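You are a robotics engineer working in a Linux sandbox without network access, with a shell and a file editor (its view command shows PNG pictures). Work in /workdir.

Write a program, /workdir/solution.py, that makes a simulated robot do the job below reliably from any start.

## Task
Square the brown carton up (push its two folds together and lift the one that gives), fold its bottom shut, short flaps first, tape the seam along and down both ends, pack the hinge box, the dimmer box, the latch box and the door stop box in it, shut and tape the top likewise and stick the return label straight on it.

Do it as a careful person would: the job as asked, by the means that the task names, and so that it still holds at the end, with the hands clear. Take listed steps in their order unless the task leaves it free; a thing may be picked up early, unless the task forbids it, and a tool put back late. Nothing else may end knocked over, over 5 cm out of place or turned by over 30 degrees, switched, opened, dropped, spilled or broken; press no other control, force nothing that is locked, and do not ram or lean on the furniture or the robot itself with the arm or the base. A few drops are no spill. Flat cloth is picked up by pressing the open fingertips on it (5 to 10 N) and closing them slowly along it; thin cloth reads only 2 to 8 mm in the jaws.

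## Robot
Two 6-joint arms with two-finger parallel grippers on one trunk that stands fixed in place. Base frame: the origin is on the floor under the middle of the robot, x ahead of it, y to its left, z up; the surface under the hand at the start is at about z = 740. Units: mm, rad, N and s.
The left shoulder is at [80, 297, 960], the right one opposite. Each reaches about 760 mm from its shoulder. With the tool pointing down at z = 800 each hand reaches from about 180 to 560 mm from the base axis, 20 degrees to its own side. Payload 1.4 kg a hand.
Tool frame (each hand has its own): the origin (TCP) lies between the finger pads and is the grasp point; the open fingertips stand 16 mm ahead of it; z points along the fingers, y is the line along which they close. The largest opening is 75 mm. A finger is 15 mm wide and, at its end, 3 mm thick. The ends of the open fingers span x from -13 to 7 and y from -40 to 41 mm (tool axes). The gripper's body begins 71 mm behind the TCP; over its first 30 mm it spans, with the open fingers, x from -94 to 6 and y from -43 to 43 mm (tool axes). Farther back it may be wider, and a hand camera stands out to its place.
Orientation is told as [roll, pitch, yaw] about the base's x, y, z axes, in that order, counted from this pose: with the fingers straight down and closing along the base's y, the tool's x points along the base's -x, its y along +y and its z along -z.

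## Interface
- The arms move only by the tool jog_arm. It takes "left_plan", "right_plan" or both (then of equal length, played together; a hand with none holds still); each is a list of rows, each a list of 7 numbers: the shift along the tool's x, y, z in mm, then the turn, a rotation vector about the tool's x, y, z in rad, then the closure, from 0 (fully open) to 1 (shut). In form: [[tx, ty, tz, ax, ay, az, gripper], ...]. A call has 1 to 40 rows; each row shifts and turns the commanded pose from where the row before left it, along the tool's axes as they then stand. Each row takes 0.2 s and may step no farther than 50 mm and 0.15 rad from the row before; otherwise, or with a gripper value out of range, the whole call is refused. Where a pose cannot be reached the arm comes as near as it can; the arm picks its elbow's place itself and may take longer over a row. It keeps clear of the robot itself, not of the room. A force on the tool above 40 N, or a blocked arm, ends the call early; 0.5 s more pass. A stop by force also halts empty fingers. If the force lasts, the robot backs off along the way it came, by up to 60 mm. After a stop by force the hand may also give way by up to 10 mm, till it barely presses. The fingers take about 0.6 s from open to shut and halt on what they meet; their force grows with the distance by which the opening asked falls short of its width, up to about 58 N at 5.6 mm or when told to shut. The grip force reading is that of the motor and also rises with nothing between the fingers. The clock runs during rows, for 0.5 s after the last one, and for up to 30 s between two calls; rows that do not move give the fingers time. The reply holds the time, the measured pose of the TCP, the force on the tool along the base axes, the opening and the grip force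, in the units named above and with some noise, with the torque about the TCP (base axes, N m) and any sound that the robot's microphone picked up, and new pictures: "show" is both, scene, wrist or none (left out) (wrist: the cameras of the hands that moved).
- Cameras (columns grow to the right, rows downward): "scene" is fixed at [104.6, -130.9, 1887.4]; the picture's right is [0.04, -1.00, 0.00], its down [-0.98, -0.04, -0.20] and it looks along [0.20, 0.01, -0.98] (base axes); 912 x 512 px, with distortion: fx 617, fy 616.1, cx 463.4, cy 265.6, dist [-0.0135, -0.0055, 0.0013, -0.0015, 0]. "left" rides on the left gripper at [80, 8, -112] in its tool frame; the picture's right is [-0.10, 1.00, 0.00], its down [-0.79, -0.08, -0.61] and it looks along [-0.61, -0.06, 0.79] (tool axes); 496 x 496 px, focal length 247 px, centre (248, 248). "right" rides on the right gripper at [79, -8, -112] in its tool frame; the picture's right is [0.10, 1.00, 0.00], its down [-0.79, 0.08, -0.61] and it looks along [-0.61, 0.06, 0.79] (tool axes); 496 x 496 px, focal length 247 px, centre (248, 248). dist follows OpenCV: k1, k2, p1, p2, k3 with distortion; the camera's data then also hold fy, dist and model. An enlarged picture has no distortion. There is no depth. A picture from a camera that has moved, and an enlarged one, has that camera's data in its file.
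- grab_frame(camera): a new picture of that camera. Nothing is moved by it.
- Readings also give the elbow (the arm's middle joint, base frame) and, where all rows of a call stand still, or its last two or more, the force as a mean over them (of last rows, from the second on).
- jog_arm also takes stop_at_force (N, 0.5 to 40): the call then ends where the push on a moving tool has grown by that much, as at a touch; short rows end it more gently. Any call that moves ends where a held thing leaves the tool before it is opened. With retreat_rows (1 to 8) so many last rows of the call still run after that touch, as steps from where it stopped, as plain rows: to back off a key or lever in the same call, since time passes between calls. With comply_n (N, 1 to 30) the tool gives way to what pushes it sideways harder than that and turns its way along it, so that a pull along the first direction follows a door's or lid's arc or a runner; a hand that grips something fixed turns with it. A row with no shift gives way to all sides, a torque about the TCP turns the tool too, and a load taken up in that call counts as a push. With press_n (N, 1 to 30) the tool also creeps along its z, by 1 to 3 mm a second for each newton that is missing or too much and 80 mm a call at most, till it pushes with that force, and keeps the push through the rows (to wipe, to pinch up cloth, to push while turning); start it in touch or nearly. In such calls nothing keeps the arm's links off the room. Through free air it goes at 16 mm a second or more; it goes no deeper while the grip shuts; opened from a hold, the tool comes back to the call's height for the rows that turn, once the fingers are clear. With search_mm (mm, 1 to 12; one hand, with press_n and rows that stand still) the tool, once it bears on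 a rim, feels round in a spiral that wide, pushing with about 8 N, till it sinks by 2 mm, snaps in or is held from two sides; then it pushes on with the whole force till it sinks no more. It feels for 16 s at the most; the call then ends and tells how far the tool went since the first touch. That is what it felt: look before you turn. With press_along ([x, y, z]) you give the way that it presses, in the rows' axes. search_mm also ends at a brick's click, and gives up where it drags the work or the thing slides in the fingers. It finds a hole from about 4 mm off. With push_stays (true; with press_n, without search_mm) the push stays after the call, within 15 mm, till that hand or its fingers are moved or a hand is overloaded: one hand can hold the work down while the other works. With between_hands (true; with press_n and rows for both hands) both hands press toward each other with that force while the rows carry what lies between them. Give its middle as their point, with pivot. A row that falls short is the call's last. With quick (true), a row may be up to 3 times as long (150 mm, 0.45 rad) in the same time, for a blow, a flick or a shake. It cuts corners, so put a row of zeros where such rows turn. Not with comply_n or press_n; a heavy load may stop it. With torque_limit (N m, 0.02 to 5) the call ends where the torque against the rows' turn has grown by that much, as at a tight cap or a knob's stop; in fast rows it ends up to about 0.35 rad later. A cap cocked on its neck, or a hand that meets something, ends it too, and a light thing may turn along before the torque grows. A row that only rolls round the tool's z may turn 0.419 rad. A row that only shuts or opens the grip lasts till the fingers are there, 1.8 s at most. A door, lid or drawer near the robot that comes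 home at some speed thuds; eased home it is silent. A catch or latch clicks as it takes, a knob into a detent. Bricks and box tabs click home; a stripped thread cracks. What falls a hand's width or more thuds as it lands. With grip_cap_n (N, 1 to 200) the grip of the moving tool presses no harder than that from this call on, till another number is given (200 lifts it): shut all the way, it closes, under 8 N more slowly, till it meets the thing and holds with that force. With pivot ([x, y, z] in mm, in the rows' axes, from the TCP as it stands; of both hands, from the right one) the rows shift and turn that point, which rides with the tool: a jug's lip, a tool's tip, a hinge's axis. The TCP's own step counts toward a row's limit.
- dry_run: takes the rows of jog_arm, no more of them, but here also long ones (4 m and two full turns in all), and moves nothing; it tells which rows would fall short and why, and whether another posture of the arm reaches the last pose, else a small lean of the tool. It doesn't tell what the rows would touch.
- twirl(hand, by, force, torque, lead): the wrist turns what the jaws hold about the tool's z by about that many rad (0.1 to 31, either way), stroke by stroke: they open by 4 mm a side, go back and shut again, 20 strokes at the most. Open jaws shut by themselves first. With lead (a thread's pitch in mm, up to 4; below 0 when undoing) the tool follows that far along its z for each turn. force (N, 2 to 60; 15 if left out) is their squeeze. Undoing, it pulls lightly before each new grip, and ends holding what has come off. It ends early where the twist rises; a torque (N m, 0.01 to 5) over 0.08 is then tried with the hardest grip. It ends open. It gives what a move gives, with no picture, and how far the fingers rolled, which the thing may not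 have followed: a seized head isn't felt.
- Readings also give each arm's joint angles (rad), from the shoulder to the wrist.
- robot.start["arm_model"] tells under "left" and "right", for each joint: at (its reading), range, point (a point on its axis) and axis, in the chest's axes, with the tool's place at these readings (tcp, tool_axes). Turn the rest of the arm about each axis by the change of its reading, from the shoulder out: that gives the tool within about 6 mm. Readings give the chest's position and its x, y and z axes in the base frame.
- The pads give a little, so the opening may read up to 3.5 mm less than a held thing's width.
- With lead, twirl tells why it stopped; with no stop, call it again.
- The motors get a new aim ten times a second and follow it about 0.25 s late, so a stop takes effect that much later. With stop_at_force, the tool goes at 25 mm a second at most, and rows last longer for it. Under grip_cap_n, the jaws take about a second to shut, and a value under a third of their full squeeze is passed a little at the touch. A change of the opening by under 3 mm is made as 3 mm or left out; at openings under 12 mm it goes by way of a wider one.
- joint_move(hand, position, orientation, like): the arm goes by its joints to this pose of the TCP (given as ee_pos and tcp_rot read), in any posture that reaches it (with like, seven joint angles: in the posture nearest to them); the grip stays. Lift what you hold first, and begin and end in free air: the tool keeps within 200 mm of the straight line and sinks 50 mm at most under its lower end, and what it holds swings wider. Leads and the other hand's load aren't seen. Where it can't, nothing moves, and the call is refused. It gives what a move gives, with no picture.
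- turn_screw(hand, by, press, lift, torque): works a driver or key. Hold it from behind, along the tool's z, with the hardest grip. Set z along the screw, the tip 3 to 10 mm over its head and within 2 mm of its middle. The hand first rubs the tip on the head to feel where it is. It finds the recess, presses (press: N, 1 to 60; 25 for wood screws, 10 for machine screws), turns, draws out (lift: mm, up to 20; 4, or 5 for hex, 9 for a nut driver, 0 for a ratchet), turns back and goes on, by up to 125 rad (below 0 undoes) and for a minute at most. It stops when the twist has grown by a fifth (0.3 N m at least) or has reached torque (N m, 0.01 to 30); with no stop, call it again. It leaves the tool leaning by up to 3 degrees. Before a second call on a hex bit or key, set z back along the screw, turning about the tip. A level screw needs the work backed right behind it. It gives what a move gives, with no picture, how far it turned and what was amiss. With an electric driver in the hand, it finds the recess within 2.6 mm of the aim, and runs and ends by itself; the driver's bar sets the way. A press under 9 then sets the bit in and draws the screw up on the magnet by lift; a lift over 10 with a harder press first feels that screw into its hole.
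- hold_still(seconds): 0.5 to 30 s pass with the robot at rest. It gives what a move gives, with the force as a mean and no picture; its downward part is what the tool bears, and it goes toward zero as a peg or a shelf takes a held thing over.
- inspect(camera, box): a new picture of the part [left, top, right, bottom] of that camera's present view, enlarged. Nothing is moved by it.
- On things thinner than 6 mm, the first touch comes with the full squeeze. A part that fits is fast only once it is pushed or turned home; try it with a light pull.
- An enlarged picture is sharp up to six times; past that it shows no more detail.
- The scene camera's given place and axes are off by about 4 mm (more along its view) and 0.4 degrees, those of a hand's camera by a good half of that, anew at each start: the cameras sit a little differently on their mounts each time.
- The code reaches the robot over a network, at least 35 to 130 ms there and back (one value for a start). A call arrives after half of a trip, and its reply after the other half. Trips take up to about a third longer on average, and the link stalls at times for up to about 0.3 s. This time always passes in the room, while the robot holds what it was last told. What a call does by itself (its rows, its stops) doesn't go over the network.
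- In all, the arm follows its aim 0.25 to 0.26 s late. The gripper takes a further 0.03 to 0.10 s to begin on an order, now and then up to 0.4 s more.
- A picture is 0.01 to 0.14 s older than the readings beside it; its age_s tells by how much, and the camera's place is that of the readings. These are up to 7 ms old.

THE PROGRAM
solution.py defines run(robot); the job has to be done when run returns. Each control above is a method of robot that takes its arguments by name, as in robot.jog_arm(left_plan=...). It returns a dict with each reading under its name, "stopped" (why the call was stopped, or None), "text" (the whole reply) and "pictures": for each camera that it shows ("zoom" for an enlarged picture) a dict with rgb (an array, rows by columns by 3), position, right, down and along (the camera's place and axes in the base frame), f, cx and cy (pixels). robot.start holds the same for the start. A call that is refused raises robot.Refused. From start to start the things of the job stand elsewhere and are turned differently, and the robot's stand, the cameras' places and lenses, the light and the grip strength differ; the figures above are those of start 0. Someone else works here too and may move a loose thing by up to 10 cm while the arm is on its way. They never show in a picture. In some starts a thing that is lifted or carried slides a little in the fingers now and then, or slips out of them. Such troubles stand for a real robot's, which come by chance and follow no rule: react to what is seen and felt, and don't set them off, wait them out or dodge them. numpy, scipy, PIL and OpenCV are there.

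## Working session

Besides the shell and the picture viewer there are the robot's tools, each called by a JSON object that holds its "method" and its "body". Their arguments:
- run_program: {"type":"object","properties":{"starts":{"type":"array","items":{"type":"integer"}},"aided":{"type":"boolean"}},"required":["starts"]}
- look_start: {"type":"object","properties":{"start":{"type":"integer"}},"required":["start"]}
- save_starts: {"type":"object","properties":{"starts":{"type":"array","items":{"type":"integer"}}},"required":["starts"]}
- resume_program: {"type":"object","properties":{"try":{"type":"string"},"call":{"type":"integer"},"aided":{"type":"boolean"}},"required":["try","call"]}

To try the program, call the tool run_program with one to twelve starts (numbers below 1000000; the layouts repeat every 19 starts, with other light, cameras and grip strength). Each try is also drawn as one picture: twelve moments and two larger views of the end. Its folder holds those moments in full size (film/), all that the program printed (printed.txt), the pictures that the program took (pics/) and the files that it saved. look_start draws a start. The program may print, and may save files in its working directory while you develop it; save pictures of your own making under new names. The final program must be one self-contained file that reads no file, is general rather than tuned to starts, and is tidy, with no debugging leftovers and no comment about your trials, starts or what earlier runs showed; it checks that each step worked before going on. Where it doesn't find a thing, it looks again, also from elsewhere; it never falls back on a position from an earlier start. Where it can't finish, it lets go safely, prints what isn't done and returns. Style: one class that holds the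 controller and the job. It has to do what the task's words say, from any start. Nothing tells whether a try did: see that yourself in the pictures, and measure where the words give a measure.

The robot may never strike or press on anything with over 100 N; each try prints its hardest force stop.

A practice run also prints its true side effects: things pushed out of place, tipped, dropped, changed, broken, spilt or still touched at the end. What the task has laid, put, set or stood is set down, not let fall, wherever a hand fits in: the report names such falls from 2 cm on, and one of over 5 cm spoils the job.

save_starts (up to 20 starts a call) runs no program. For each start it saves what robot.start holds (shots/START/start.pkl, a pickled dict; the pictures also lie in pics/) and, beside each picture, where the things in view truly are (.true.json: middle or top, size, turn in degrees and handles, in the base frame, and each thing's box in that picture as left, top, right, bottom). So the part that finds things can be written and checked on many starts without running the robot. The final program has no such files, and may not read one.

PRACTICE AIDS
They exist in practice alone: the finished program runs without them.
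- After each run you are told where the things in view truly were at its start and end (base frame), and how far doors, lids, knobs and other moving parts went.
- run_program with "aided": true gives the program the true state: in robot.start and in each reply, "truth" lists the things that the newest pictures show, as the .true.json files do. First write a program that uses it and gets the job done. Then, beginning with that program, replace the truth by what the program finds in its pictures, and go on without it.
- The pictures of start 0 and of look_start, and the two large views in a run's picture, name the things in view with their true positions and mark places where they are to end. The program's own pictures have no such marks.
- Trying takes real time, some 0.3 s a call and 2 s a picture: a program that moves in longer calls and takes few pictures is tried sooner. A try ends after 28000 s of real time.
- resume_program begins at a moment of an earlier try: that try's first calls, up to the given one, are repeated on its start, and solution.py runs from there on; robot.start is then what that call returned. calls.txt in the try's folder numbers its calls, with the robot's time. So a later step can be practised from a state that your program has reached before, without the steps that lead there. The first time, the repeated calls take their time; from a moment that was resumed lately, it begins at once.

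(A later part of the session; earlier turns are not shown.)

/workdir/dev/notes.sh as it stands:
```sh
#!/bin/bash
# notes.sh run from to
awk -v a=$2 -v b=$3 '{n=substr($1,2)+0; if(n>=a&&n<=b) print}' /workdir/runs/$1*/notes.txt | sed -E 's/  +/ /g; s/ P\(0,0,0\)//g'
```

{"method": "run_program", "body": {"starts": [9,15,16,17,2,8,3], "aided": true}}

```text
start 9: the program ran to its end; ended at 1028 s after 811 calls; force stops 0; side effects: none; picture: runs/083_start9/film.png
truly, at the start (base frame, mm): brown carton middle [420.0, 145.0, 742.0], turned -73.0 degrees; hinge box middle [354.0, 449.0, 754.0], turned -154.0 degrees; brown carton inside top [378.0, 132.0, 828.0], turned -73.0 degrees; dimmer box middle [634.0, 457.0, 759.0], turned -34.0 degrees; latch box middle [480.0, 370.0, 756.0], turned -67.0 degrees; door stop box middle [673.0, 332.0, 757.0], turned -54.0 degrees; return label middle [523.0, -398.0, 815.0], turned -73.0 degrees; brown carton back bottom flap middle [380.0, -45.0, 752.0], turned to 0.0 degrees (shut 90.0, open 0.0); brown carton right bottom flap middle [393.0, -77.0, 745.0], turned to -0.0 degrees (shut 90.0, open 0.0); brown carton left bottom flap middle [324.0, 153.0, 749.0], turned to 0.0 degrees (shut 90.0, open 0.0); brown carton left wall middle [410.0, 179.0, 749.0], turned to 2.0 degrees (shut 90.0, open 0.0); brown carton front bottom flap middle [330.0, 118.0, 742.0], turned to 0.0 degrees (shut 90.0, open 0.0); brown carton back wall middle [469.0, -18.0, 752.0], turned to 178.0 degrees (shut 90.0, open 0.0); brown carton right wall middle [480.0, -51.0, 745.0], turned to 2.0 degrees (shut 90.0, open 0.0); brown carton left top flap middle [496.0, 205.0, 749.0], turned to 0.0 degrees (shut 90.0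, open 0.0); brown carton front top flap middle [510.0, 172.0, 742.0], turned to 0.0 degrees (shut 90.0, open 0.0)
truly, at the end (base frame, mm): brown carton middle [460.0, 59.0, 792.0], turned 6.0 degrees; dimmer box middle [415.0, 2.0, 766.0], turned -176.0 degrees; return label middle [472.0, -71.0, 846.0], turned -84.0 degrees; brown carton left top flap middle [392.0, -35.0, 839.0], turned to 89.9 degrees (shut 90.0, open 0.0); brown carton left wall middle [349.0, -40.0, 792.0], turned to 89.3 degrees (shut 90.0, open 0.0); brown carton back top flap middle [476.0, -70.0, 843.0], turned to 90.2 degrees (shut 90.0, open 0.0); brown carton back wall middle [480.0, -113.0, 792.0], turned to 90.7 degrees (shut 90.0, open 0.0); brown carton front top flap middle [464.0, 17.0, 843.0], turned to 89.7 degrees (shut 90.0, open 0.0); brown carton right top flap middle [548.0, -19.0, 839.0], turned to 89.9 degrees (shut 90.0, open 0.0); red tape gun middle [513.0, -217.0, 769.0], turned 3.0 degrees; brown carton right wall middle [591.0, -14.0, 792.0], turned to 89.3 degrees (shut 90.0, open 0.0); label feeder middle [547.0, -391.0, 777.0], turned -73.0 degrees
truly, parts that move: brown carton back bottom flap turns from 90 (shut) to 0 (open) degrees: 0 at the start, -16.6 to 90.3 on the way, 90 at the end; brown carton right bottom flap turns from 90 (shut) to 0 (open) degrees: -0 at the start, -0.3 to 141.3 on the way, 89.7 at the end; brown carton left bottom flap turns from 90 (shut) to 0 (open) degrees: 0 at the start, -0.6 to 144 on the way, 89.7 at the end; brown carton left wall turns from 90 (shut) to 0 (open) degrees: 2 at the start, 2 to 135 on the way, 89.3 at the end; brown carton front bottom flap turns from 90 (shut) to 0 (open) degrees: 0 at the start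, -24.4 to 90.3 on the way, 90 at the end; brown carton back wall turns from 90 (shut) to 0 (open) degrees: 178 at the start, 45 to 178 on the way, 90.7 at the end; brown carton right wall turns from 90 (shut) to 0 (open) degrees: 2 at the start, 2 to 135 on the way, 89.3 at the end; brown carton left top flap turns from 90 (shut) to 0 (open) degrees: 0 at the start, -1.2 to 127.9 on the way, 89.9 at the end
  search #391 hinge box False sc21 
  search #423 hinge box False sc24 
  dimmer box moved 15.8 #449
  door stop box moved 10.4 #483
  search #543 hinge box False sc20 
  hinge box moved 14.6 #546
DONE label #811

start 15: the program ran to its end; ended at 761 s after 666 calls; force stops 0; side effects: returns hinges is still touched; picture: runs/083_start15/film.png
truly, at the start (base frame, mm): brown carton middle [506.0, 145.0, 742.0], turned -90.0 degrees; hinge box middle [397.0, 365.0, 754.0], turned -91.0 degrees; brown carton inside top [461.0, 145.0, 828.0], turned -90.0 degrees; dimmer box middle [484.0, 365.0, 759.0], turned -92.0 degrees; latch box middle [571.0, 364.0, 756.0], turned -88.0 degrees; door stop box middle [715.0, 397.0, 757.0], turned 93.0 degrees; return label middle [604.0, -381.0, 815.0], turned -90.0 degrees; brown carton back bottom flap middle [411.0, -25.0, 752.0], turned to 0.0 degrees (shut 90.0, open 0.0); brown carton front bottom flap middle [412.0, 145.0, 742.0], turned to 0.0 degrees (shut 90.0, open 0.0); brown carton back wall middle [505.0, -25.0, 752.0], turned to 178.0 degrees (shut 90.0, open 0.0); brown carton left bottom flap middle [416.0, 180.0, 749.0], turned to 0.0 degrees (shut 90.0, open 0.0); brown carton left wall middle [506.0, 180.0, 749.0], turned to 2.0 degrees (shut 90.0, open 0.0); brown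 carton back top flap middle [599.0, -26.0, 752.0], turned to 0.0 degrees (shut 90.0, open 0.0); red tape gun middle [523.0, -246.0, 769.0], turned 2.0 degrees; brown carton front top flap middle [600.0, 144.0, 742.0], turned to 0.0 degrees (shut 90.0, open 0.0); brown carton left top flap middle [596.0, 179.0, 749.0], turned to 0.0 degrees (shut 90.0, open 0.0)
truly, at the end (base frame, mm): brown carton middle [488.0, -102.0, 792.0], turned -88.0 degrees; hinge box middle [385.0, 366.0, 773.0], turned -95.0 degrees; dimmer box middle [484.0, 365.0, 759.0], turned -92.0 degrees; latch box middle [571.0, 364.0, 756.0], turned -88.0 degrees; door stop box middle [715.0, 397.0, 757.0], turned 93.0 degrees; return label middle [604.0, -381.0, 815.0], turned -90.0 degrees; brown carton right top flap middle [405.0, -230.0, 882.0], turned to -1.3 degrees (shut 90.0, open 0.0); brown carton back top flap middle [315.0, -112.0, 886.0], turned to -0.0 degrees (shut 90.0, open 0.0); brown carton front top flap middle [489.0, -102.0, 886.0], turned to -1.4 degrees (shut 90.0, open 0.0); brown carton right wall middle [405.0, -229.0, 792.0], turned to 88.5 degrees (shut 90.0, open 0.0); brown carton back wall middle [315.0, -112.0, 792.0], turned to 91.5 degrees (shut 90.0, open 0.0); red tape gun middle [421.0, -319.0, 769.0], turned 57.0 degrees; brown carton left top flap middle [398.0, 15.0, 882.0], turned to -0.5 degrees (shut 90.0, open 0.0); brown carton right bottom flap middle [403.0, -186.0, 746.0], turned to 89.9 degrees (shut 90.0, open 0.0); brown carton back bottom flap middle [358.0, -110.0, 742.0], turned to 90.1 degrees (shut 90.0, open 0.0); brown carton front bottom flap middle [445.0, -104.0, 742.0], turned to 90.2 degrees (shut 90.0, open 0.0)
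truly, parts that move: brown carton back bottom flap turns from 90 (shut) to 0 (open) degrees: 0 at the start, -17.9 to 90.3 on the way, 90.1 at the end; brown carton front bottom flap turns from 90 (shut) to 0 (open) degrees: 0 at the start, -23.7 to 90.3 on the way, 90.2 at the end; brown carton back wall turns from 90 (shut) to 0 (open) degrees: 178 at the start, 45 to 178 on the way, 91.5 at the end; brown carton left bottom flap turns from 90 (shut) to 0 (open) degrees: 0 at the start, 0 to 141.6 on the way, 89.9 at the end; brown carton left wall turns from 90 (shut) to 0 (open) degrees: 2 at the start, 2 to 135 on the way, 88.5 at the end; brown carton back top flap turns from 90 (shut) to 0 (open) degrees: 0 at the start, -1.6 to 0.9 on the way, -0 at the end; brown carton front top flap turns from 90 (shut) to 0 (open) degrees: 0 at the start, -10.7 to 2.7 on the way, -1.4 at the end; brown carton left top flap turns from 90 (shut) to 0 (open) degrees: 0 at the start, -0.6 to 0 on the way, -0.5 at the end
  [230] STOP stopped in row 6 (right hand): the held thing left the tool; the commanded pose is now the
  [232] the gun slipped out
While taking the tape gun, the gun slipped out.
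  gun moved 12.2 #237
  [246] STOP stopped in row 5 (right hand): the held thing left the tool; the commanded pose is now the
  [248] the gun slipped out
While taking the tape gun, the gun slipped out.
 carton #268 (481,-20,58) sq89 sc83 err(-8,8,-1,1) (90,90,90,90) (0,0,0,2) BAD11
  !! room right -2.6 call 381
  [426] the left hand was held back
While packing, the left hand was held back.
  [438] the left hand was held back
While packing, the left hand was held back.
  [450] the left hand was held back
While packing, the left hand was held back.
  [462] the left hand was held back
While packing, the left hand was held back.
  [474] the left hand was held back
While packing, the left hand was held back.
  [486] the left hand was held back
While packing, the left hand was held back.
  [498] the left hand was held back
While packing, the left hand was held back.
  [510] the left hand was held back
While packing, the left hand was held back.
  [522] the left hand was held back
While packing, the left hand was held back.
  [534] the left hand was held back
While packing, the left hand was held back.
  [546] the left hand was held back
While packing, the left hand was held back.
  [558] the left hand was held back
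While packing, the left hand was held back.
  [570] the left hand was held back
While packing, the left hand was held back.
  [582] the left hand was held back
While packing, the left hand was held back.
  [594] the left hand was held back
While packing, the left hand was held back.
  [606] the left hand was held back
While packing, the left hand was held back.
  [618] the left hand was held back
While packing, the left hand was held back.
  [630] the left hand was held back
While packing, the left hand was held back.
  [642] the left hand was held back
While packing, the left hand was held back.
  [654] the left hand was held back
While packing, the left hand was held back.
  [666] the left hand was held back
While packing, the left hand was held back.
FAILED in packed #666 Failed('packing did not succeed') [('repeat', 1256)]

start 16: the program ran to its end; ended at 1030 s after 802 calls; force stops 0; side effects: none; picture: runs/083_start16/film.png
truly, at the start (base frame, mm): hinge box middle [262.0, 372.0, 754.0], turned -76.0 degrees; brown carton inside top [374.0, 134.0, 828.0], turned -84.0 degrees; dimmer box middle [367.0, 340.0, 759.0], turned -88.0 degrees; latch box middle [456.0, 361.0, 756.0], turned -104.0 degrees; door stop box middle [537.0, 331.0, 757.0], turned 77.0 degrees; return label middle [325.0, -447.0, 815.0], turned -115.0 degrees; brown carton back bottom flap middle [342.0, -40.0, 752.0], turned to 0.0 degrees (shut 90.0, open 0.0); brown carton right bottom flap middle [350.0, -75.0, 745.0], turned to -0.0 degrees (shut 90.0, open 0.0); brown carton back wall middle [435.0, -31.0, 752.0], turned to 178.0 degrees (shut 90.0, open 0.0); brown carton front bottom flap middle [325.0, 129.0, 742.0], turned to 0.0 degrees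 (shut 90.0, open 0.0); brown carton right wall middle [439.0, -66.0, 745.0], turned to 2.0 degrees (shut 90.0, open 0.0); brown carton left bottom flap middle [325.0, 164.0, 749.0], turned to 0.0 degrees (shut 90.0, open 0.0); brown carton left wall middle [415.0, 173.0, 749.0], turned to 2.0 degrees (shut 90.0, open 0.0); brown carton back top flap middle [529.0, -22.0, 752.0], turned to 0.0 degrees (shut 90.0, open 0.0); brown carton right top flap middle [529.0, -57.0, 745.0], turned to -0.0 degrees (shut 90.0, open 0.0); red tape gun middle [405.0, -279.0, 769.0], turned -11.0 degrees
truly, at the end (base frame, mm): brown carton middle [456.0, 65.0, 792.0], turned 5.0 degrees; return label middle [470.0, -62.0, 845.0], turned -84.0 degrees; brown carton left top flap middle [387.0, -28.0, 839.0], turned to 90.0 degrees (shut 90.0, open 0.0); brown carton back top flap middle [470.0, -65.0, 843.0], turned to 90.3 degrees (shut 90.0, open 0.0); brown carton left wall middle [344.0, -33.0, 792.0], turned to 89.3 degrees (shut 90.0, open 0.0); red tape gun middle [411.0, -277.0, 769.0], turned -11.0 degrees; brown carton back wall middle [474.0, -108.0, 792.0], turned to 90.7 degrees (shut 90.0, open 0.0); brown carton front top flap middle [460.0, 22.0, 843.0], turned to 90.2 degrees (shut 90.0, open 0.0); brown carton right top flap middle [544.0, -14.0, 839.0], turned to 90.0 degrees (shut 90.0, open 0.0); label feeder middle [348.0, -458.0, 777.0], turned -115.0 degrees; brown carton right wall middle [587.0, -10.0, 792.0], turned to 89.3 degrees (shut 90.0, open 0.0)
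truly, parts that move: brown carton back bottom flap turns from 90 (shut) to 0 (open) degrees: 0 at the start, -16.9 to 90.3 on the way, 90 at the end; brown carton right bottom flap turns from 90 (shut) to 0 (open) degrees: -0 at the start, -0.4 to 139.2 on the way, 89.7 at the end; brown carton back wall turns from 90 (shut) to 0 (open) degrees: 178 at the start, 45 to 178 on the way, 90.7 at the end; brown carton front bottom flap turns from 90 (shut) to 0 (open) degrees: 0 at the start, -24.7 to 90.3 on the way, 90 at the end; brown carton right wall turns from 90 (shut) to 0 (open) degrees: 2 at the start, 2 to 135 on the way, 89.3 at the end; brown carton left bottom flap turns from 90 (shut) to 0 (open) degrees: 0 at the start, -0.3 to 145.9 on the way, 89.7 at the end; brown carton left wall turns from 90 (shut) to 0 (open) degrees: 2 at the start, 2 to 135 on the way, 89.3 at the end; brown carton back top flap turns from 90 (shut) to 0 (open) degrees: 0 at the start, -16.8 to 90.3 on the way, 90.3 at the end
  search #393 hinge box False sc26 
  search #425 hinge box False sc31 
  search #516 hinge box False sc22 
  hinge box moved 13.6 #519
  [616] STOP stopped in row 6 (right hand): the held thing left the tool; the commanded pose is now the
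  [618] the gun slipped out
While taking the tape gun, the gun slipped out.
  gun moved 8.8 #739
DONE label #802

start 17: the program ran to its end; ended at 498 s after 352 calls; force stops 0; side effects: none; picture: runs/083_start17/film.png
truly, at the start (base frame, mm): brown carton middle [451.0, 72.0, 742.0], turned -82.0 degrees; hinge box middle [363.0, 297.0, 754.0], turned 87.0 degrees; brown carton inside top [407.0, 65.0, 828.0], turned -82.0 degrees; dimmer box middle [371.0, 443.0, 759.0], turned 97.0 degrees; latch box middle [559.0, 368.0, 756.0], turned 10.0 degrees; door stop box middle [737.0, 332.0, 757.0], turned -80.0 degrees; return label middle [535.0, -480.0, 815.0], turned -90.0 degrees; brown carton back bottom flap middle [382.0, -110.0, 752.0], turned to 0.0 degrees (shut 90.0, open 0.0); brown carton right bottom flap middle [391.0, -144.0, 745.0], turned to -0.0 degrees (shut 90.0, open 0.0); brown carton front bottom flap middle [358.0, 58.0, 742.0], turned to 0.0 degrees (shut 90.0, open 0.0); brown carton left bottom flap middle [357.0, 94.0, 749.0], turned to 0.0 degrees (shut 90.0, open 0.0); brown carton back wall middle [475.0, -96.0, 752.0], turned to 178.0 degrees (shut 90.0, open 0.0); brown carton left wall middle [446.0, 106.0, 749.0], turned to 2.0 degrees (shut 90.0, open 0.0); red tape gun middle [432.0, -290.0, 769.0], turned 4.0 degrees; brown carton left top flap middle [535.0, 119.0, 749.0], turned to 0.0 degrees (shut 90.0, open 0.0); brown carton back top flap middle [568.0, -83.0, 752.0], turned to 0.0 degrees (shut 90.0, open 0.0)
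truly, at the end (base frame, mm): brown carton middle [412.0, -93.0, 876.0], turned -31.0 degrees; hinge box middle [363.0, 297.0, 754.0], turned 87.0 degrees; brown carton inside top [456.0, -19.0, 921.0], turned -31.0 degrees; dimmer box middle [371.0, 443.0, 759.0], turned 97.0 degrees; latch box middle [559.0, 368.0, 756.0], turned 10.0 degrees; door stop box middle [737.0, 332.0, 757.0], turned -80.0 degrees; return label middle [535.0, -480.0, 815.0], turned -90.0 degrees; brown carton left wall middle [352.0, 43.0, 876.0], turned to 89.5 degrees (shut 90.0, open 0.0); brown carton left bottom flap middle [389.0, 21.0, 923.0], turned to 90.0 degrees (shut 90.0, open 0.0); brown carton right wall middle [562.0, -81.0, 876.0], turned to 89.5 degrees (shut 90.0, open 0.0); brown carton right bottom flap middle [525.0, -59.0, 923.0], turned to 90.0 degrees (shut 90.0, open 0.0); brown carton front bottom flap middle [434.0, -56.0, 927.0], turned to 90.2 degrees (shut 90.0, open 0.0); brown carton back bottom flap middle [480.0, 18.0, 927.0], turned to 90.3 degrees (shut 90.0, open 0.0); brown carton left top flap middle [352.0, 43.0, 787.0], turned to -0.0 degrees (shut 90.0, open 0.0); brown carton back wall middle [501.0, 56.0, 876.0], turned to 90.5 degrees (shut 90.0, open 0.0); brown carton right top flap middle [562.0, -81.0, 787.0], turned to -0.0 degrees (shut 90.0, open 0.0)
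truly, parts that move: brown carton back bottom flap turns from 90 (shut) to 0 (open) degrees: 0 at the start, -17.8 to 90.3 on the way, 90.3 at the end; brown carton right bottom flap turns from 90 (shut) to 0 (open) degrees: -0 at the start, -0.4 to 131.7 on the way, 90 at the end; brown carton front bottom flap turns from 90 (shut) to 0 (open) degrees: 0 at the start, -24.1 to 90.3 on the way, 90.2 at the end; brown carton left bottom flap turns from 90 (shut) to 0 (open) degrees: 0 at the start, 0 to 143.2 on the way, 90 at the end; brown carton back wall turns from 90 (shut) to 0 (open) degrees: 178 at the start, 45 to 178 on the way, 90.5 at the end; brown carton left wall turns from 90 (shut) to 0 (open) degrees: 2 at the start, 2 to 135 on the way, 89.5 at the end; brown carton left top flap turns from 90 (shut) to 0 (open) degrees: 0 at the start, 0 to 0 on the way, -0 at the end; brown carton back top flap turns from 90 (shut) to 0 (open) degrees: 0 at the start, -0.7 to 1.3 on the way, 0.1 at the end
  gun moved 12.2 #119
  gun moved 8.4 #300
  !! room right -12.6 call 312
While shutting and taping, out of reach.
  !! room right -12.5 call 326
While shutting and taping, out of reach.
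  !! room right -12.6 call 340
While shutting and taping, out of reach.
FAILED in taped0 #352 Failed('shutting and taping did not succeed') [('repeat', 1256)]

start 2: the program ran to its end; ended at 351 s after 246 calls; force stops 0; side effects: none; picture: runs/083_start2/film.png
truly, at the start (base frame, mm): hinge box middle [350.0, 395.0, 754.0], turned 94.0 degrees; brown carton inside top [479.0, 269.0, 828.0], turned -93.0 degrees; dimmer box middle [431.0, 543.0, 759.0], turned 0.0 degrees; latch box middle [686.0, 470.0, 756.0], turned -144.0 degrees; door stop box middle [557.0, 471.0, 757.0], turned -9.0 degrees; return label middle [524.0, -342.0, 815.0], turned -77.0 degrees; brown carton left bottom flap middle [436.0, 307.0, 749.0], turned to 0.0 degrees (shut 90.0, open 0.0); brown carton right bottom flap middle [424.0, 67.0, 745.0], turned to -0.0 degrees (shut 90.0, open 0.0); brown carton back bottom flap middle [421.0, 102.0, 752.0], turned to 0.0 degrees (shut 90.0, open 0.0); brown carton front bottom flap middle [430.0, 272.0, 742.0], turned to 0.0 degrees (shut 90.0, open 0.0); brown carton left wall middle [526.0, 302.0, 749.0], turned to 2.0 degrees (shut 90.0, open 0.0); brown carton right wall middle [513.0, 62.0, 745.0], turned to 2.0 degrees (shut 90.0, open 0.0); brown carton back wall middle [515.0, 97.0, 752.0], turned to 178.0 degrees (shut 90.0, open 0.0); red tape gun middle [519.0, -145.0, 769.0], turned 7.0 degrees; brown carton left top flap middle [615.0, 297.0, 749.0], turned to 0.0 degrees (shut 90.0, open 0.0); brown carton right top flap middle [603.0, 58.0, 745.0], turned to -0.0 degrees (shut 90.0, open 0.0)
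truly, at the end (base frame, mm): brown carton middle [463.0, 29.0, 876.0], turned -13.0 degrees; hinge box middle [350.0, 395.0, 754.0], turned 94.0 degrees; brown carton inside top [483.0, 113.0, 921.0], turned -13.0 degrees; dimmer box middle [431.0, 543.0, 759.0], turned 0.0 degrees; latch box middle [686.0, 470.0, 756.0], turned -144.0 degrees; door stop box middle [557.0, 471.0, 757.0], turned -9.0 degrees; return label middle [524.0, -342.0, 815.0], turned -77.0 degrees; brown carton left bottom flap middle [408.0, 130.0, 931.0], turned to 80.0 degrees (shut 90.0, open 0.0); brown carton back bottom flap middle [504.0, 180.0, 967.0], turned to 22.9 degrees (shut 90.0, open 0.0); brown carton left wall middle [367.0, 141.0, 876.0], turned to 88.3 degrees (shut 90.0, open 0.0); brown carton back wall middle [508.0, 197.0, 876.0], turned to 91.7 degrees (shut 90.0, open 0.0); brown carton front bottom flap middle [463.0, 31.0, 970.0], turned to 2.2 degrees (shut 90.0, open 0.0); brown carton left top flap middle [367.0, 141.0, 787.0], turned to 0.0 degrees (shut 90.0, open 0.0); red tape gun middle [419.0, -254.0, 769.0], turned 60.0 degrees; brown carton right bottom flap middle [562.0, 96.0, 925.0], turned to 87.4 degrees (shut 90.0, open 0.0); brown carton back top flap middle [508.0, 196.0, 783.0], turned to 0.3 degrees (shut 90.0, open 0.0)
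truly, parts that move: brown carton left bottom flap turns from 90 (shut) to 0 (open) degrees: 0 at the start, -0.1 to 142.3 on the way, 80 at the end; brown carton right bottom flap turns from 90 (shut) to 0 (open) degrees: -0 at the start, -0.8 to 136.1 on the way, 87.4 at the end; brown carton back bottom flap turns from 90 (shut) to 0 (open) degrees: 0 at the start, -18.1 to 43.3 on the way, 22.9 at the end; brown carton front bottom flap turns from 90 (shut) to 0 (open) degrees: 0 at the start, -31.7 to 19.7 on the way, 2.2 at the end; brown carton left wall turns from 90 (shut) to 0 (open) degrees: 2 at the start, 2 to 135 on the way, 88.3 at the end; brown carton right wall turns from 90 (shut) to 0 (open) degrees: 2 at the start, 2 to 135 on the way, 88.3 at the end; brown carton back wall turns from 90 (shut) to 0 (open) degrees: 178 at the start, 45 to 178 on the way, 91.7 at the end; brown carton left top flap turns from 90 (shut) to 0 (open) degrees: 0 at the start, 0 to 0 on the way, 0 at the end
  [205] the right hand was held back
While shutting and taping, the right hand was held back.
  [206] STOP stopped in row 7 (right hand): the held thing left the tool; the commanded pose is now the
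!! right the near flap [32, -62, 0] -50 (0.0s)
While shutting and taping, no room for the near flap.
  [226] a flap was missed
While shutting and taping, a flap was missed.
  [238] a flap was missed
While shutting and taping, a flap was missed.
FAILED in taped0 #246 Failed('shutting and taping did not succeed') [('repeat', 1256)]

start 8: the program ran to its end; ended at 1023 s after 788 calls; force stops 0; side effects: none; picture: runs/083_start8/film.png
truly, at the start (base frame, mm): brown carton middle [353.0, 120.0, 742.0], turned -89.0 degrees; hinge box middle [352.0, 436.0, 754.0], turned -103.0 degrees; brown carton inside top [308.0, 119.0, 828.0], turned -89.0 degrees; dimmer box middle [543.0, 418.0, 759.0], turned -9.0 degrees; latch box middle [405.0, 316.0, 756.0], turned 115.0 degrees; door stop box middle [550.0, 297.0, 757.0], turned -1.0 degrees; return label middle [464.0, -403.0, 815.0], turned -89.0 degrees; brown carton back bottom flap middle [262.0, -52.0, 752.0], turned to 0.0 degrees (shut 90.0, open 0.0); brown carton back wall middle [356.0, -50.0, 752.0], turned to 178.0 degrees (shut 90.0, open 0.0); brown carton front bottom flap middle [259.0, 118.0, 742.0], turned to 0.0 degrees (shut 90.0, open 0.0); brown carton left bottom flap middle [262.0, 153.0, 749.0], turned to 0.0 degrees (shut 90.0, open 0.0); brown carton back top flap middle [450.0, -48.0, 752.0], turned to 0.0 degrees (shut 90.0, open 0.0); brown carton left wall middle [352.0, 155.0, 749.0], turned to 2.0 degrees (shut 90.0, open 0.0); brown carton front top flap middle [447.0, 122.0, 742.0], turned to 0.0 degrees (shut 90.0, open 0.0); brown carton left top flap middle [442.0, 157.0, 749.0], turned to 0.0 degrees (shut 90.0, open 0.0); red tape gun middle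 [379.0, -271.0, 769.0], turned 3.0 degrees
truly, at the end (base frame, mm): brown carton middle [444.0, 56.0, 792.0], turned 4.0 degrees; door stop box middle [396.0, 2.0, 764.0], turned -176.0 degrees; return label middle [453.0, -72.0, 845.0], turned -85.0 degrees; red tape gun middle [386.0, -272.0, 769.0], turned 2.0 degrees; brown carton back top flap middle [456.0, -74.0, 843.0], turned to 90.2 degrees (shut 90.0, open 0.0); brown carton left top flap middle [373.0, -36.0, 839.0], turned to 90.0 degrees (shut 90.0, open 0.0); brown carton back wall middle [459.0, -117.0, 792.0], turned to 90.6 degrees (shut 90.0, open 0.0); brown carton front top flap middle [447.0, 13.0, 843.0], turned to 90.2 degrees (shut 90.0, open 0.0); brown carton left wall middle [330.0, -40.0, 792.0], turned to 89.4 degrees (shut 90.0, open 0.0); label feeder middle [490.0, -403.0, 777.0], turned -89.0 degrees; brown carton right top flap middle [530.0, -25.0, 839.0], turned to 90.0 degrees (shut 90.0, open 0.0); brown carton right wall middle [573.0, -21.0, 792.0], turned to 89.4 degrees (shut 90.0, open 0.0); leaflet middle [708.0, 42.0, 873.0], turned -89.0 degrees
truly, parts that move: brown carton back bottom flap turns from 90 (shut) to 0 (open) degrees: 0 at the start, -17.6 to 90.3 on the way, 90 at the end; brown carton back wall turns from 90 (shut) to 0 (open) degrees: 178 at the start, 45 to 178 on the way, 90.6 at the end; brown carton front bottom flap turns from 90 (shut) to 0 (open) degrees: 0 at the start, -22.9 to 90.3 on the way, 90 at the end; brown carton left bottom flap turns from 90 (shut) to 0 (open) degrees: 0 at the start, -0.1 to 138.9 on the way, 89.7 at the end; brown carton back top flap turns from 90 (shut) to 0 (open) degrees: 0 at the start, -17.4 to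 90.3 on the way, 90.2 at the end; brown carton left wall turns from 90 (shut) to 0 (open) degrees: 2 at the start, 2 to 113.1 on the way, 89.4 at the end; brown carton front top flap turns from 90 (shut) to 0 (open) degrees: 0 at the start, -17.2 to 90.3 on the way, 90.2 at the end; brown carton left top flap turns from 90 (shut) to 0 (open) degrees: 0 at the start, -0.9 to 125.7 on the way, 90 at the end
  gun moved 9.3 #117
  [380] STOP stopped in row 4 (left hand): the held thing left the tool; the commanded pose is now the 
While packing, the left arm was stopped on its way.
  hinge box moved 47.9 #385
DONE label #788

start 3: the program ran to its end; ended at 1040 s after 797 calls; force stops 0; side effects: none; picture: runs/083_start3/film.png
truly, at the start (base frame, mm): brown carton middle [454.0, 94.0, 742.0], turned -91.0 degrees; hinge box middle [422.0, 362.0, 754.0], turned 162.0 degrees; brown carton inside top [410.0, 95.0, 828.0], turned -91.0 degrees; dimmer box middle [612.0, 295.0, 759.0], turned -5.0 degrees; latch box middle [541.0, 393.0, 756.0], turned 92.0 degrees; door stop box middle [653.0, 150.0, 757.0], turned -8.0 degrees; return label middle [547.0, -432.0, 815.0], turned -91.0 degrees; brown carton back bottom flap middle [358.0, -74.0, 752.0], turned to 0.0 degrees (shut 90.0, open 0.0); brown carton front bottom flap middle [360.0, 96.0, 742.0], turned to 0.0 degrees (shut 90.0, open 0.0); brown carton left bottom flap middle [365.0, 131.0, 749.0], turned to 0.0 degrees (shut 90.0, open 0.0); brown carton back wall middle [452.0, -75.0, 752.0], turned to 178.0 degrees (shut 90.0, open 0.0); brown carton left wall middle [455.0, 130.0, 749.0], turned to 2.0 degrees (shut 90.0, open 0.0); brown carton back top flap middle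 [545.0, -77.0, 752.0], turned to 0.0 degrees (shut 90.0, open 0.0); brown carton front top flap middle [548.0, 93.0, 742.0], turned to 0.0 degrees (shut 90.0, open 0.0); brown carton left top flap middle [545.0, 128.0, 749.0], turned to 0.0 degrees (shut 90.0, open 0.0); red tape gun middle [467.0, -297.0, 769.0], turned 1.0 degrees
truly, at the end (base frame, mm): brown carton middle [458.0, 53.0, 792.0], turned 3.0 degrees; return label middle [466.0, -79.0, 845.0], turned -87.0 degrees; brown carton back top flap middle [468.0, -78.0, 843.0], turned to 90.2 degrees (shut 90.0, open 0.0); brown carton left top flap middle [386.0, -38.0, 839.0], turned to 90.0 degrees (shut 90.0, open 0.0); red tape gun middle [472.0, -298.0, 769.0], turned 2.0 degrees; brown carton back wall middle [471.0, -121.0, 792.0], turned to 90.7 degrees (shut 90.0, open 0.0); brown carton left wall middle [343.0, -41.0, 792.0], turned to 89.3 degrees (shut 90.0, open 0.0); brown carton front top flap middle [461.0, 9.0, 843.0], turned to 90.2 degrees (shut 90.0, open 0.0); brown carton right top flap middle [543.0, -30.0, 839.0], turned to 90.0 degrees (shut 90.0, open 0.0); label feeder middle [573.0, -432.0, 777.0], turned -91.0 degrees; brown carton right wall middle [586.0, -27.0, 792.0], turned to 89.3 degrees (shut 90.0, open 0.0)
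truly, parts that move: brown carton back bottom flap turns from 90 (shut) to 0 (open) degrees: 0 at the start, -15.7 to 90.3 on the way, 90 at the end; brown carton front bottom flap turns from 90 (shut) to 0 (open) degrees: 0 at the start, -25.5 to 90.3 on the way, 90 at the end; brown carton left bottom flap turns from 90 (shut) to 0 (open) degrees: 0 at the start, -0.2 to 144.3 on the way, 89.7 at the end; brown carton back wall turns from 90 (shut) to 0 (open) degrees: 178 at the start, 45 to 178 on the way, 90.7 at the end; brown carton left wall turns from 90 (shut) to 0 (open) degrees: 2 at the start, 2 to 102.3 on the way, 89.3 at the end; brown carton back top flap turns from 90 (shut) to 0 (open) degrees: 0 at the start, -17.5 to 90.3 on the way, 90.2 at the end; brown carton front top flap turns from 90 (shut) to 0 (open) degrees: 0 at the start, -16.5 to 90.3 on the way, 90.2 at the end; brown carton left top flap turns from 90 (shut) to 0 (open) degrees: 0 at the start, -1.7 to 127.9 on the way, 90 at the end
  search #486 door stop box False sc1 
  door stop box moved 77.5 #489
DONE label #797
```

```bash
cd /workdir && dev/notes.sh 083_start15 395 440 | cut -c1-220; echo; dev/notes.sh 083_start17 290 330 | cut -c1-220; echo;  dev/notes.sh 083_start2 160 210 | cut -c1-220
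```

```text
#401 carton 0 [463.1 72.4 19.1 90.2] 68.2 |l e(-16,13,5) w75 |r e(-1,0,0) w74
#401 carton 0 [502.4 88.1 21.8 90.1] 35.3 |l e(-16,13,5) w75 |r e(-1,0,0) w74
#401 carton #401 (463,72,19) sq90 sc35 err(-8,0,0,-1) (0,-2,-1,0) (90,90,90,90)
#401 STAGE up |l e(-16,13,5) w75 |r e(-1,0,0) w74 lbf=89 lw=88 (552,106,792) -70.0
#405 carton 0 [463. 72.1 19.1 90.3] 68.1 |l e(-16,13,5) w75 |r e(-1,0,0) w74
#405 carton #405 (463,72,19) sq90 sc68 err(-9,0,0,-1) (0,-2,-1,0) (90,90,90,90)
#409 search hinge box 0 [392.1 360.5 88.4] 91.0 |l e(-29,24,7) w68 |r e(0,0,0) w74
#416 way hinge box [ 0 8 12 6 1] 7.3 |l e(-33,25,0) w52 |r e(0,0,0) w74
#420 held [ 0.9 1.2 -2. 0.3 1. 0.4] 65.4 |l e(-12,21,-28) w52 |r e(0,0,0) w74
#420 way hinge box [ 0 8 12 6 1] 6.3 |l e(-12,21,-28) w52 |r e(0,0,0) w74
#425 down [38.7 -4.5 39.6] |l e(24,14,25) w52 |r e(0,0,0) w74
#425 TROUBLE the left hand was held back |l e(24,14,25) w52 |r e(0,0,0) w74 fbf=90 lbf=89 lw=88 (496,-102,790) -89.0
#432 held [ 0.1 -0.8 -1.8 1. -1.1 0.5] 55.9 |l e(-26,21,4) w52 |r e(0,0,0) w74
#437 down [-13.3 5.8 0.4] |l e(-33,24,1) w52 |r e(0,0,0) w74
#437 TROUBLE the left hand was held back |l e(-33,24,1) w52 |r e(0,0,0) w74 Bbf=90 rbf=89 rw=88 (488,-102,792) -88.0

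#293 down [ 2.4 1.2 -0.6] |l e(-1,2,-3) w0 |r e(0,-3,0) w22
#295 put [7.7 1.8 5.2] |l e(-1,2,-3) w0 |r e(8,-1,8) w22
#300 search gun 0 [ 348.3 -299.4 39.8] 57.1 |l e(-1,2,-3) w0 |r e(0,3,0) w45
#305 carton 0 [457.7 -11.7 61.2 90. ] 78.8 |l e(1,3,-3) w75 |r e(0,-1,0) w75
#305 carton 0 [457.5 -12.9 61.3 90. ] 61.0 |l e(1,3,-3) w75 |r e(0,-1,0) w75
#305 carton #305 (458,-12,61) sq89 sc60 err(7,3,2,0) (90,90,90,90) (0,0,0,1)
#310 tint [ nan nan nan nan nan nan nan nan nan nan 73.3 82.7] |l e(1,3,-3) w75 |r e(-2,-2,2) w75
#310 tint [5.4 6.2 9.4 6.1] |l e(1,3,-3) w75 |r e(-2,-2,2) w75
#310 tint [nan nan nan nan] |l e(1,3,-3) w75 |r e(-2,-2,2) w75
#319 carton 0 [458.1 -10.6 60.8 89.9] 57.2 |l e(2,4,-2) w75 |r e(3,0,3) w75
#319 carton 0 [457.7 -10.7 61. 89.9] 81.9 |l e(2,4,-2) w75 |r e(3,0,3) w75
#319 carton #319 (458,-11,61) sq89 sc81 err(7,3,1,0) (90,90,90,90) (0,0,0,1)
#324 tint [ nan nan nan nan nan nan nan nan nan nan 76.9 79.4] |l e(1,5,-2) w75 |r e(0,-1,-2) w75
#324 tint [4.2 7.7 4. 6.7] |l e(1,5,-2) w75 |r e(0,-1,-2) w75
#324 tint [nan nan nan nan] |l e(1,5,-2) w75 |r e(0,-1,-2) w75

#167 push 5 |l e(1,2,-3) P(0,-1,-5) w3 |r e(1,2,2) P(0,1,0) w9
#168 push 12 |l e(1,0,-4) P(1,-3,-5) w3 |r e(0,3,2) P(-1,3,-1) w16
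#169 push 20 |l e(0,-1,-3) P(1,-4,-5) w3 |r e(1,-1,3) P(-1,3,-2) w24
#170 push 30 |l e(0,-1,-4) P(1,-3,-5) w3 |r e(4,-8,4) P(-1,3,-3) w34
#171 push 42 |l e(1,0,-3) P(1,-3,-5) w3 |r e(4,-6,6) P(-1,3,-5) w37
#172 push 55 |l e(1,0,-3) P(1,-2,-5) w3 |r e(1,4,0) P(-1,3,-6) w37
#173 push 70 |l e(1,1,-4) P(0,-1,-5) w3 |r e(2,5,-3) P(-1,2,-6) w37
#174 push 85 |l e(1,2,-4) P(0,0,-5) w3 |r e(2,3,5) P(-1,1,-6) w37
#175 push 100 |l e(1,2,-4) P(-1,1,-5) w3 |r e(2,0,0) P(-1,0,-7) w37
#176 push 112 |l e(-1,2,-4) P(-1,1,-5) w3 |r e(0,-2,-10) P(0,-1,-7) w37
#177 push 122 |l e(-2,3,-4) P(-2,2,-5) w3 |r e(-4,-3,-7) P(-1,-3,-5) w37
#178 push 130 |l e(-3,3,-5) P(-2,3,-5) w3 |r e(-6,0,-6) P(0,-3,-4) w37
#179 push 134 |l e(-4,2,-5) P(-2,3,-5) w3 |r e(-5,0,-5) P(1,-4,-4) w37
#184 keel |l e(-2,0,-3) w3 |r e(2,2,7) w0
#185 keel |l e(-1,0,-3) w3 |r e(2,1,-2) P(0,0,-3) w0
#186 keel |l e(-1,0,-3) w3 |r e(1,1,-5) P(0,0,-3) w0
#187 keel |l e(-1,0,-3) w3 |r e(1,0,-5) P(-1,-1,-3) w0
#188 far |l e(-2,0,-4) P(-1,0,-6) w3 |r e(-2,-2,-6) P(-1,-1,-3) w0
#193 turned |l e(-2,2,-4) P(0,-1,-6) w3 |r e(-3,0,8) w3 Bbf=41 fbf=-31 lbf=84 lw=87 rbf=88 (427,8,876) -28.0
#196 near 0 |l e(-2,0,-4) P(-1,-3,-6) w3 |r e(2,-1,0) P(1,3,-1) w36
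#197 near 8 |l e(-2,0,-4) P(-2,-3,-6) w3 |r e(1,-4,0) P(1,3,-2) w36
#198 near 16 |l e(-2,1,-4) P(-2,-4,-5) w3 |r e(2,-4,1) P(2,4,-3) w36
#199 near 26 |l e(-2,3,-4) P(-2,-4,-5) w3 |r e(4,-3,3) P(2,6,-4) w36
#200 near 36 |l e(-2,5,-4) P(-2,-5,-4) w3 |r e(-3,-5,-12) P(2,6,-6) w36
#201 near 46 |l e(-2,8,-4) P(-2,-5,-4) w3 |r e(-6,-8,-6) P(2,6,-6) w36
#202 near 56 |l e(-2,10,-4) P(-2,-5,-3) w3 |r e(-7,-11,3) P(2,6,-7) w36
#203 near 68 |l e(-2,13,-4) P(-2,-5,-2) w3 |r e(-8,-13,14) P(3,7,-8) w37
#204 near 80 |l e(-2,17,-5) P(-2,-5,-2) w3 |r e(-8,-12,25) P(3,7,-10) w37
#204 TROUBLE the right hand was held back |l e(-2,17,-5) P(-2,-5,-2) w3 |r e(-8,-12,25) P(3,7,-10) w37 Bbf=43 fbf=18 ftf=-13 lbf=85 lw=88 rbf=87 (449,30,875) -21.0
```

```bash
cd /workdir && cat src/60_packing.py src/28_layout.py
```

```text
    # ---- the boxes

    def grasps(self, name, tilts=(-32, -40, -25), shifts=(0, -8, 8), leans=(0,)):
        """Poses of the tool across a box, from its spot: by default those with which the hand fits into the carton."""
        length, _, height = self.shape[name].looks[0].size
        return [Pose(R=rz(turn)) @ Pose((shift, 0, max(20.5, height - 10) + abs(lean) / 4), rx(lean) @ pointing(0, 90 + tilt))
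                for lean, shift, tilt, turn in product(leans, shifts, tilts, (0, 180)) if abs(shift) < length / 2 - 13]

    def best_grasp(self, name, spot, grasps):
        blocks, opening = self.blocks("table", name), self.shape[name].width + 14
        return self.best(grasps, lambda grasp, beat: self.rate("left", [spot @ grasp + up * UP for up in (0, 30, 65)], blocks, opening,
                                                               beat=max(beat, -3)), 5)

    def rake(self, name):
        """Draw a box that is out of reach nearer, with the fingertips over its far edge."""
        box = self.things[name][0]
        outward = unit((box.pose.p - SHOULDER) * (1, 1, 0))
        across = box.pose.R[:, 1] * np.sign(box.pose.R[:, 1] @ outward)
        edge = box.pose.p + across * box.size[1] / 2 + UP * box.size[2] / 2

        def way(over, dip, roll):
            R = pointing(heading(outward + across), dip, roll)
            hook = Pose(edge + R[:, 2] * (over - 16) + UP * 6 / cos(dip), R)
            return [hook + 25 * UP, hook, hook - 100 * unit(outward + across)]

        above, hook, drawn = way(*self.choose("left", way, product((16, 10), (55, 45, 38, 32), (0, 45, -45, 90, -90)), self.blocks(name), 0,
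                                              touching=30, enough=4, what="the " + name))
        self.travel("left", above, 0)
        self.go("left", [hook, hook.pushing(-2 * UP), drawn.pushing(-2 * UP - outward), drawn + 40 * UP], speed=45)
        self.put(name, self.spots[name] + (drawn.p - hook.p))

    def shift_box(self, name):
        """Move a box out of the carton's way, to a place from where it can be packed."""
        grasp, room = self.best_grasp(name, self.spots[name],
                                      self.grasps(name, (-15, -30, 0, -42, 15, -52, 30), (0, 12, -12, 21, -21, 28, -28), (0, 14, -14)))
        if room < 1:
            return self.rake(name)
        balls, blocks, packing = self.shape[name].balls, self.blocks("table", name) + self.zone, self.grasps(name, shifts=(0,))

        def rating(place, beat):
            worst = min((distance(placed(place, balls), blocks) - 20) / 3, self.on_table(place.p) - 30)
            for grasps in ([grasp], packing):
                if worst > max(beat, 0):
                    worst = min(worst, self.best_grasp(name, place, grasps)[1])
            return worst

        turn = heading(grasp.R[:, 1]) - 90
        places = [Pose(SHOULDER + rz(azimuth) @ vec(radius, 0, 0), rz(azimuth - turn + skew)) for skew, radius, azimuth in
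                  product((0, 40, -40, 80, -80), (380, 350, 410, 320, 440, 290, 470, 500, 530), sorted(range(-20, 61, 4), key=lambda a: abs(a - 15)))]
        place, room = self.best(places, rating, 5)
        self.note("shift", name, place.p, place.yaw(), room)
        self.need(room > 0, "there is no free place for the %s" % name)
        if self.take("left", name, grasp):
            self.set_down("left", place)
            self.find(name)

    def in_carton(self, point):
        carton = self.carton
        return bool(carton and carton.height == Carton.ON_BOTTOM and (abs(carton.pose.inv()(point)) < Carton.HALF)[:2].all())

    def far_end(self):
        """The end of the carton away from the left shoulder: only there has the hand room to set a box down."""
        return -np.sign(self.carton.spot.inv()(SHOULDER)[1])

    def way_in(self):
        """The way of the held box down between the flaps, to a corner at the far end."""
        name, carton, end, hold = self.carried["left"], self.carton, self.far_end(), self.hold["left"]
        length, width, _ = self.shape[name].looks[0].size
        blocks = carton.blocks()[:8] + self.blocks("table", "carton")

        def way(pitch, inner, gap, lean, side):
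            R = ry(-side * lean) @ rx(end * pitch) @ rz(90 + 90 * end - heading(hold.R[:, 1]))
            place = Pose((side * (width / 2 + gap), end * (length / 2 + inner), 2 * Carton.BOARD + (width * sin(lean) + length * abs(sin(pitch))) / 2), R)
            return [carton.spot @ (place + (-side * inward, 0, up)) for inward, up in ((20, 200), (14, 130), (2, 50), (0, 14), (0, 0))]

        def rating(option, beat):
            places = way(*option)[::-1]
            room = distance(placed(places[0], self.shape[name].balls), blocks) - 7
            return room if room <= beat else min(room, self.rate("left", [p @ hold for p in places], blocks, width + 3, beat=beat))

        option, room = self.best(product((0, 7, -7, 14, -14), (8, 13, 4), (12, 17, 7, 2), (6, 11, 0), (1, -1)), rating, 5)
        self.note("way", name, option, room)
        self.need(room > -7, "there is no room for the %s in the carton" % name)
        return way(*option)

    def loose(self):
        """The boxes that are not packed, the nearest first."""
        return sorted((name for name in BOXES if not self.in_carton(self.spots[name].p)), key=lambda name: norm(self.spots[name].p - SHOULDER))

    def packed(self):
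        return [name for name in BOXES if name not in self.loose()]

    def put_carton(self, carton):
        """Note where the carton is, with the boxes in it."""
        for name in self.packed():
            self.put(name, carton.spot @ self.carton.spot.inv() @ self.spots[name])
        self.carton = carton

    def look_in(self):
        """See from above how the boxes lie in the carton."""
        def over(dip):
            return [self.carton.spot @ tip_at((-10, 0, 220), pointing(90 * self.far_end(), dip))]

        self.travel("left", *over(*self.choose("left", over, product((85, 78, 70, 60)), self.blocks(), 75, enough=3, what="a look")), 75)
        views = self.views_of(self.carton.pose.p, 260)
        self.find_carton(views)
        for name in self.packed():
            if not self.search(name, views, self.spots[name].p, 0):
                self.find(name)

    def turn_carton(self, spot):
        self.take_ends(spot, ["left"])
        self.let_go("left")
        self.look_in()

    def pack_next(self):
        """Take the next step of packing: two boxes go in at one end, then the carton is turned for the other two."""
        self.find_carton()
        if sum(self.carton.spot.inv()(self.spots[name].p)[1] * self.far_end() > 0 for name in self.packed()) > 1:
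            return self.turn_carton(self.pack_spots[int(self.far_end() < 0)])
        for name in self.loose():
            grasp, room = self.best_grasp(name, self.spots[name], self.grasps(name))
            if room > 0:
                if self.take("left", name, grasp):
                    self.set_down("left")
                    self.look_in()
                return
        self.shift_box(self.loose()[0])

    # ---- where the work is done

    def on_table(self, point):
        return cv2.pointPolygonTest(self.table, (float(point[0]), float(point[1])), True)

    @staticmethod
    def best(options, rating, enough):
        """The first option that is rated high enough, or else the best, with its rating."""
        found, top = None, -999.0
        for option in options:
            this = rating(option, top)
            if this > top:
                found, top = option, this
            if top >= enough:
                break
        return found, top

    @staticmethod
    def spots_round(x, y, yaw, xs, ys, yaws=(0,)):
        return [spot_at(x + dx, y + dy, yaw + turn) for dx, dy, turn in sorted(product(xs, ys, yaws), key=lambda d: norm(vec(d) * (1, 1, 3)))]

    def standing_room(self, spot, blocks):
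        """How well the standing carton keeps clear of blocks, and stays on the table."""
        foot = Block(spot + 20 * UP, np.r_[2 * Carton.HALF[:2], 16])
        return min(distance(foot.balls(), blocks), 45 + min(self.on_table(corner) for corner in foot.corners()))

    def plan_spots(self):
        """Spots for folding the flaps, for taping and for packing, as the arms need them and the room allows, and the zone
        that the carton passes through."""
        fixed = self.blocks("table", "trunk", "carton", "gun", *BOXES)

        def standing(spot, _=None):
            return self.standing_room(spot, fixed)

        def taping(spot, beat):
            rating = self.standing_room(spot, fixed + self.things["gun"])
            for height in (Carton.ON_FLAPS, Carton.ON_BOTTOM):
                if rating > beat:
                    rating = min(rating, self.plan_stroke(spot + height * UP, Gun.BACKHAND, self.blocks("table", "carton", "gun", *BOXES))[-1])
            return rating

        def lying(spot):
            return Block(spot @ Pose((77, 0, 20)), (188, 247, 40))

        def packing(spot, _):
            return min(standing(spot), distance(vec([(*spot(0, 0, 20), 150)]), fixed), distance(lying(spot).balls(), fixed) + 15)

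        self.tape_spot = self.best(self.spots_round(455, -20, 57, range(-45, 61, 15), range(-40, 121, 20), (-6, 0, 6, 12)), taping, 14)[0]
        self.fold_spot = self.best(self.spots_round(425, 5, 22, range(-40, 81, 10), (0, 15)), standing, 22)[0]
        pack = self.best(self.spots_round(405, 85, 18, range(-40, 81, 10), (0, 15)), packing, 22)[0]
        self.pack_spots = pack, pack @ Pose(R=rz(-98))
        begin, end = self.opening_spots()
        self.zone = [lying(pack), Block(begin @ Pose((0, -85, 20)), (250, 400, 40)), Block(end + 20 * UP, (250, 230, 40))] + [
            Block(spot + 95 * UP, np.r_[2 * Carton.HALF[:2], 190]) for t in np.linspace(0, 1, 5)
            for spot in (self.tape_spot.toward(self.fold_spot, t), pack.toward(self.pack_spots[1], t))]
```

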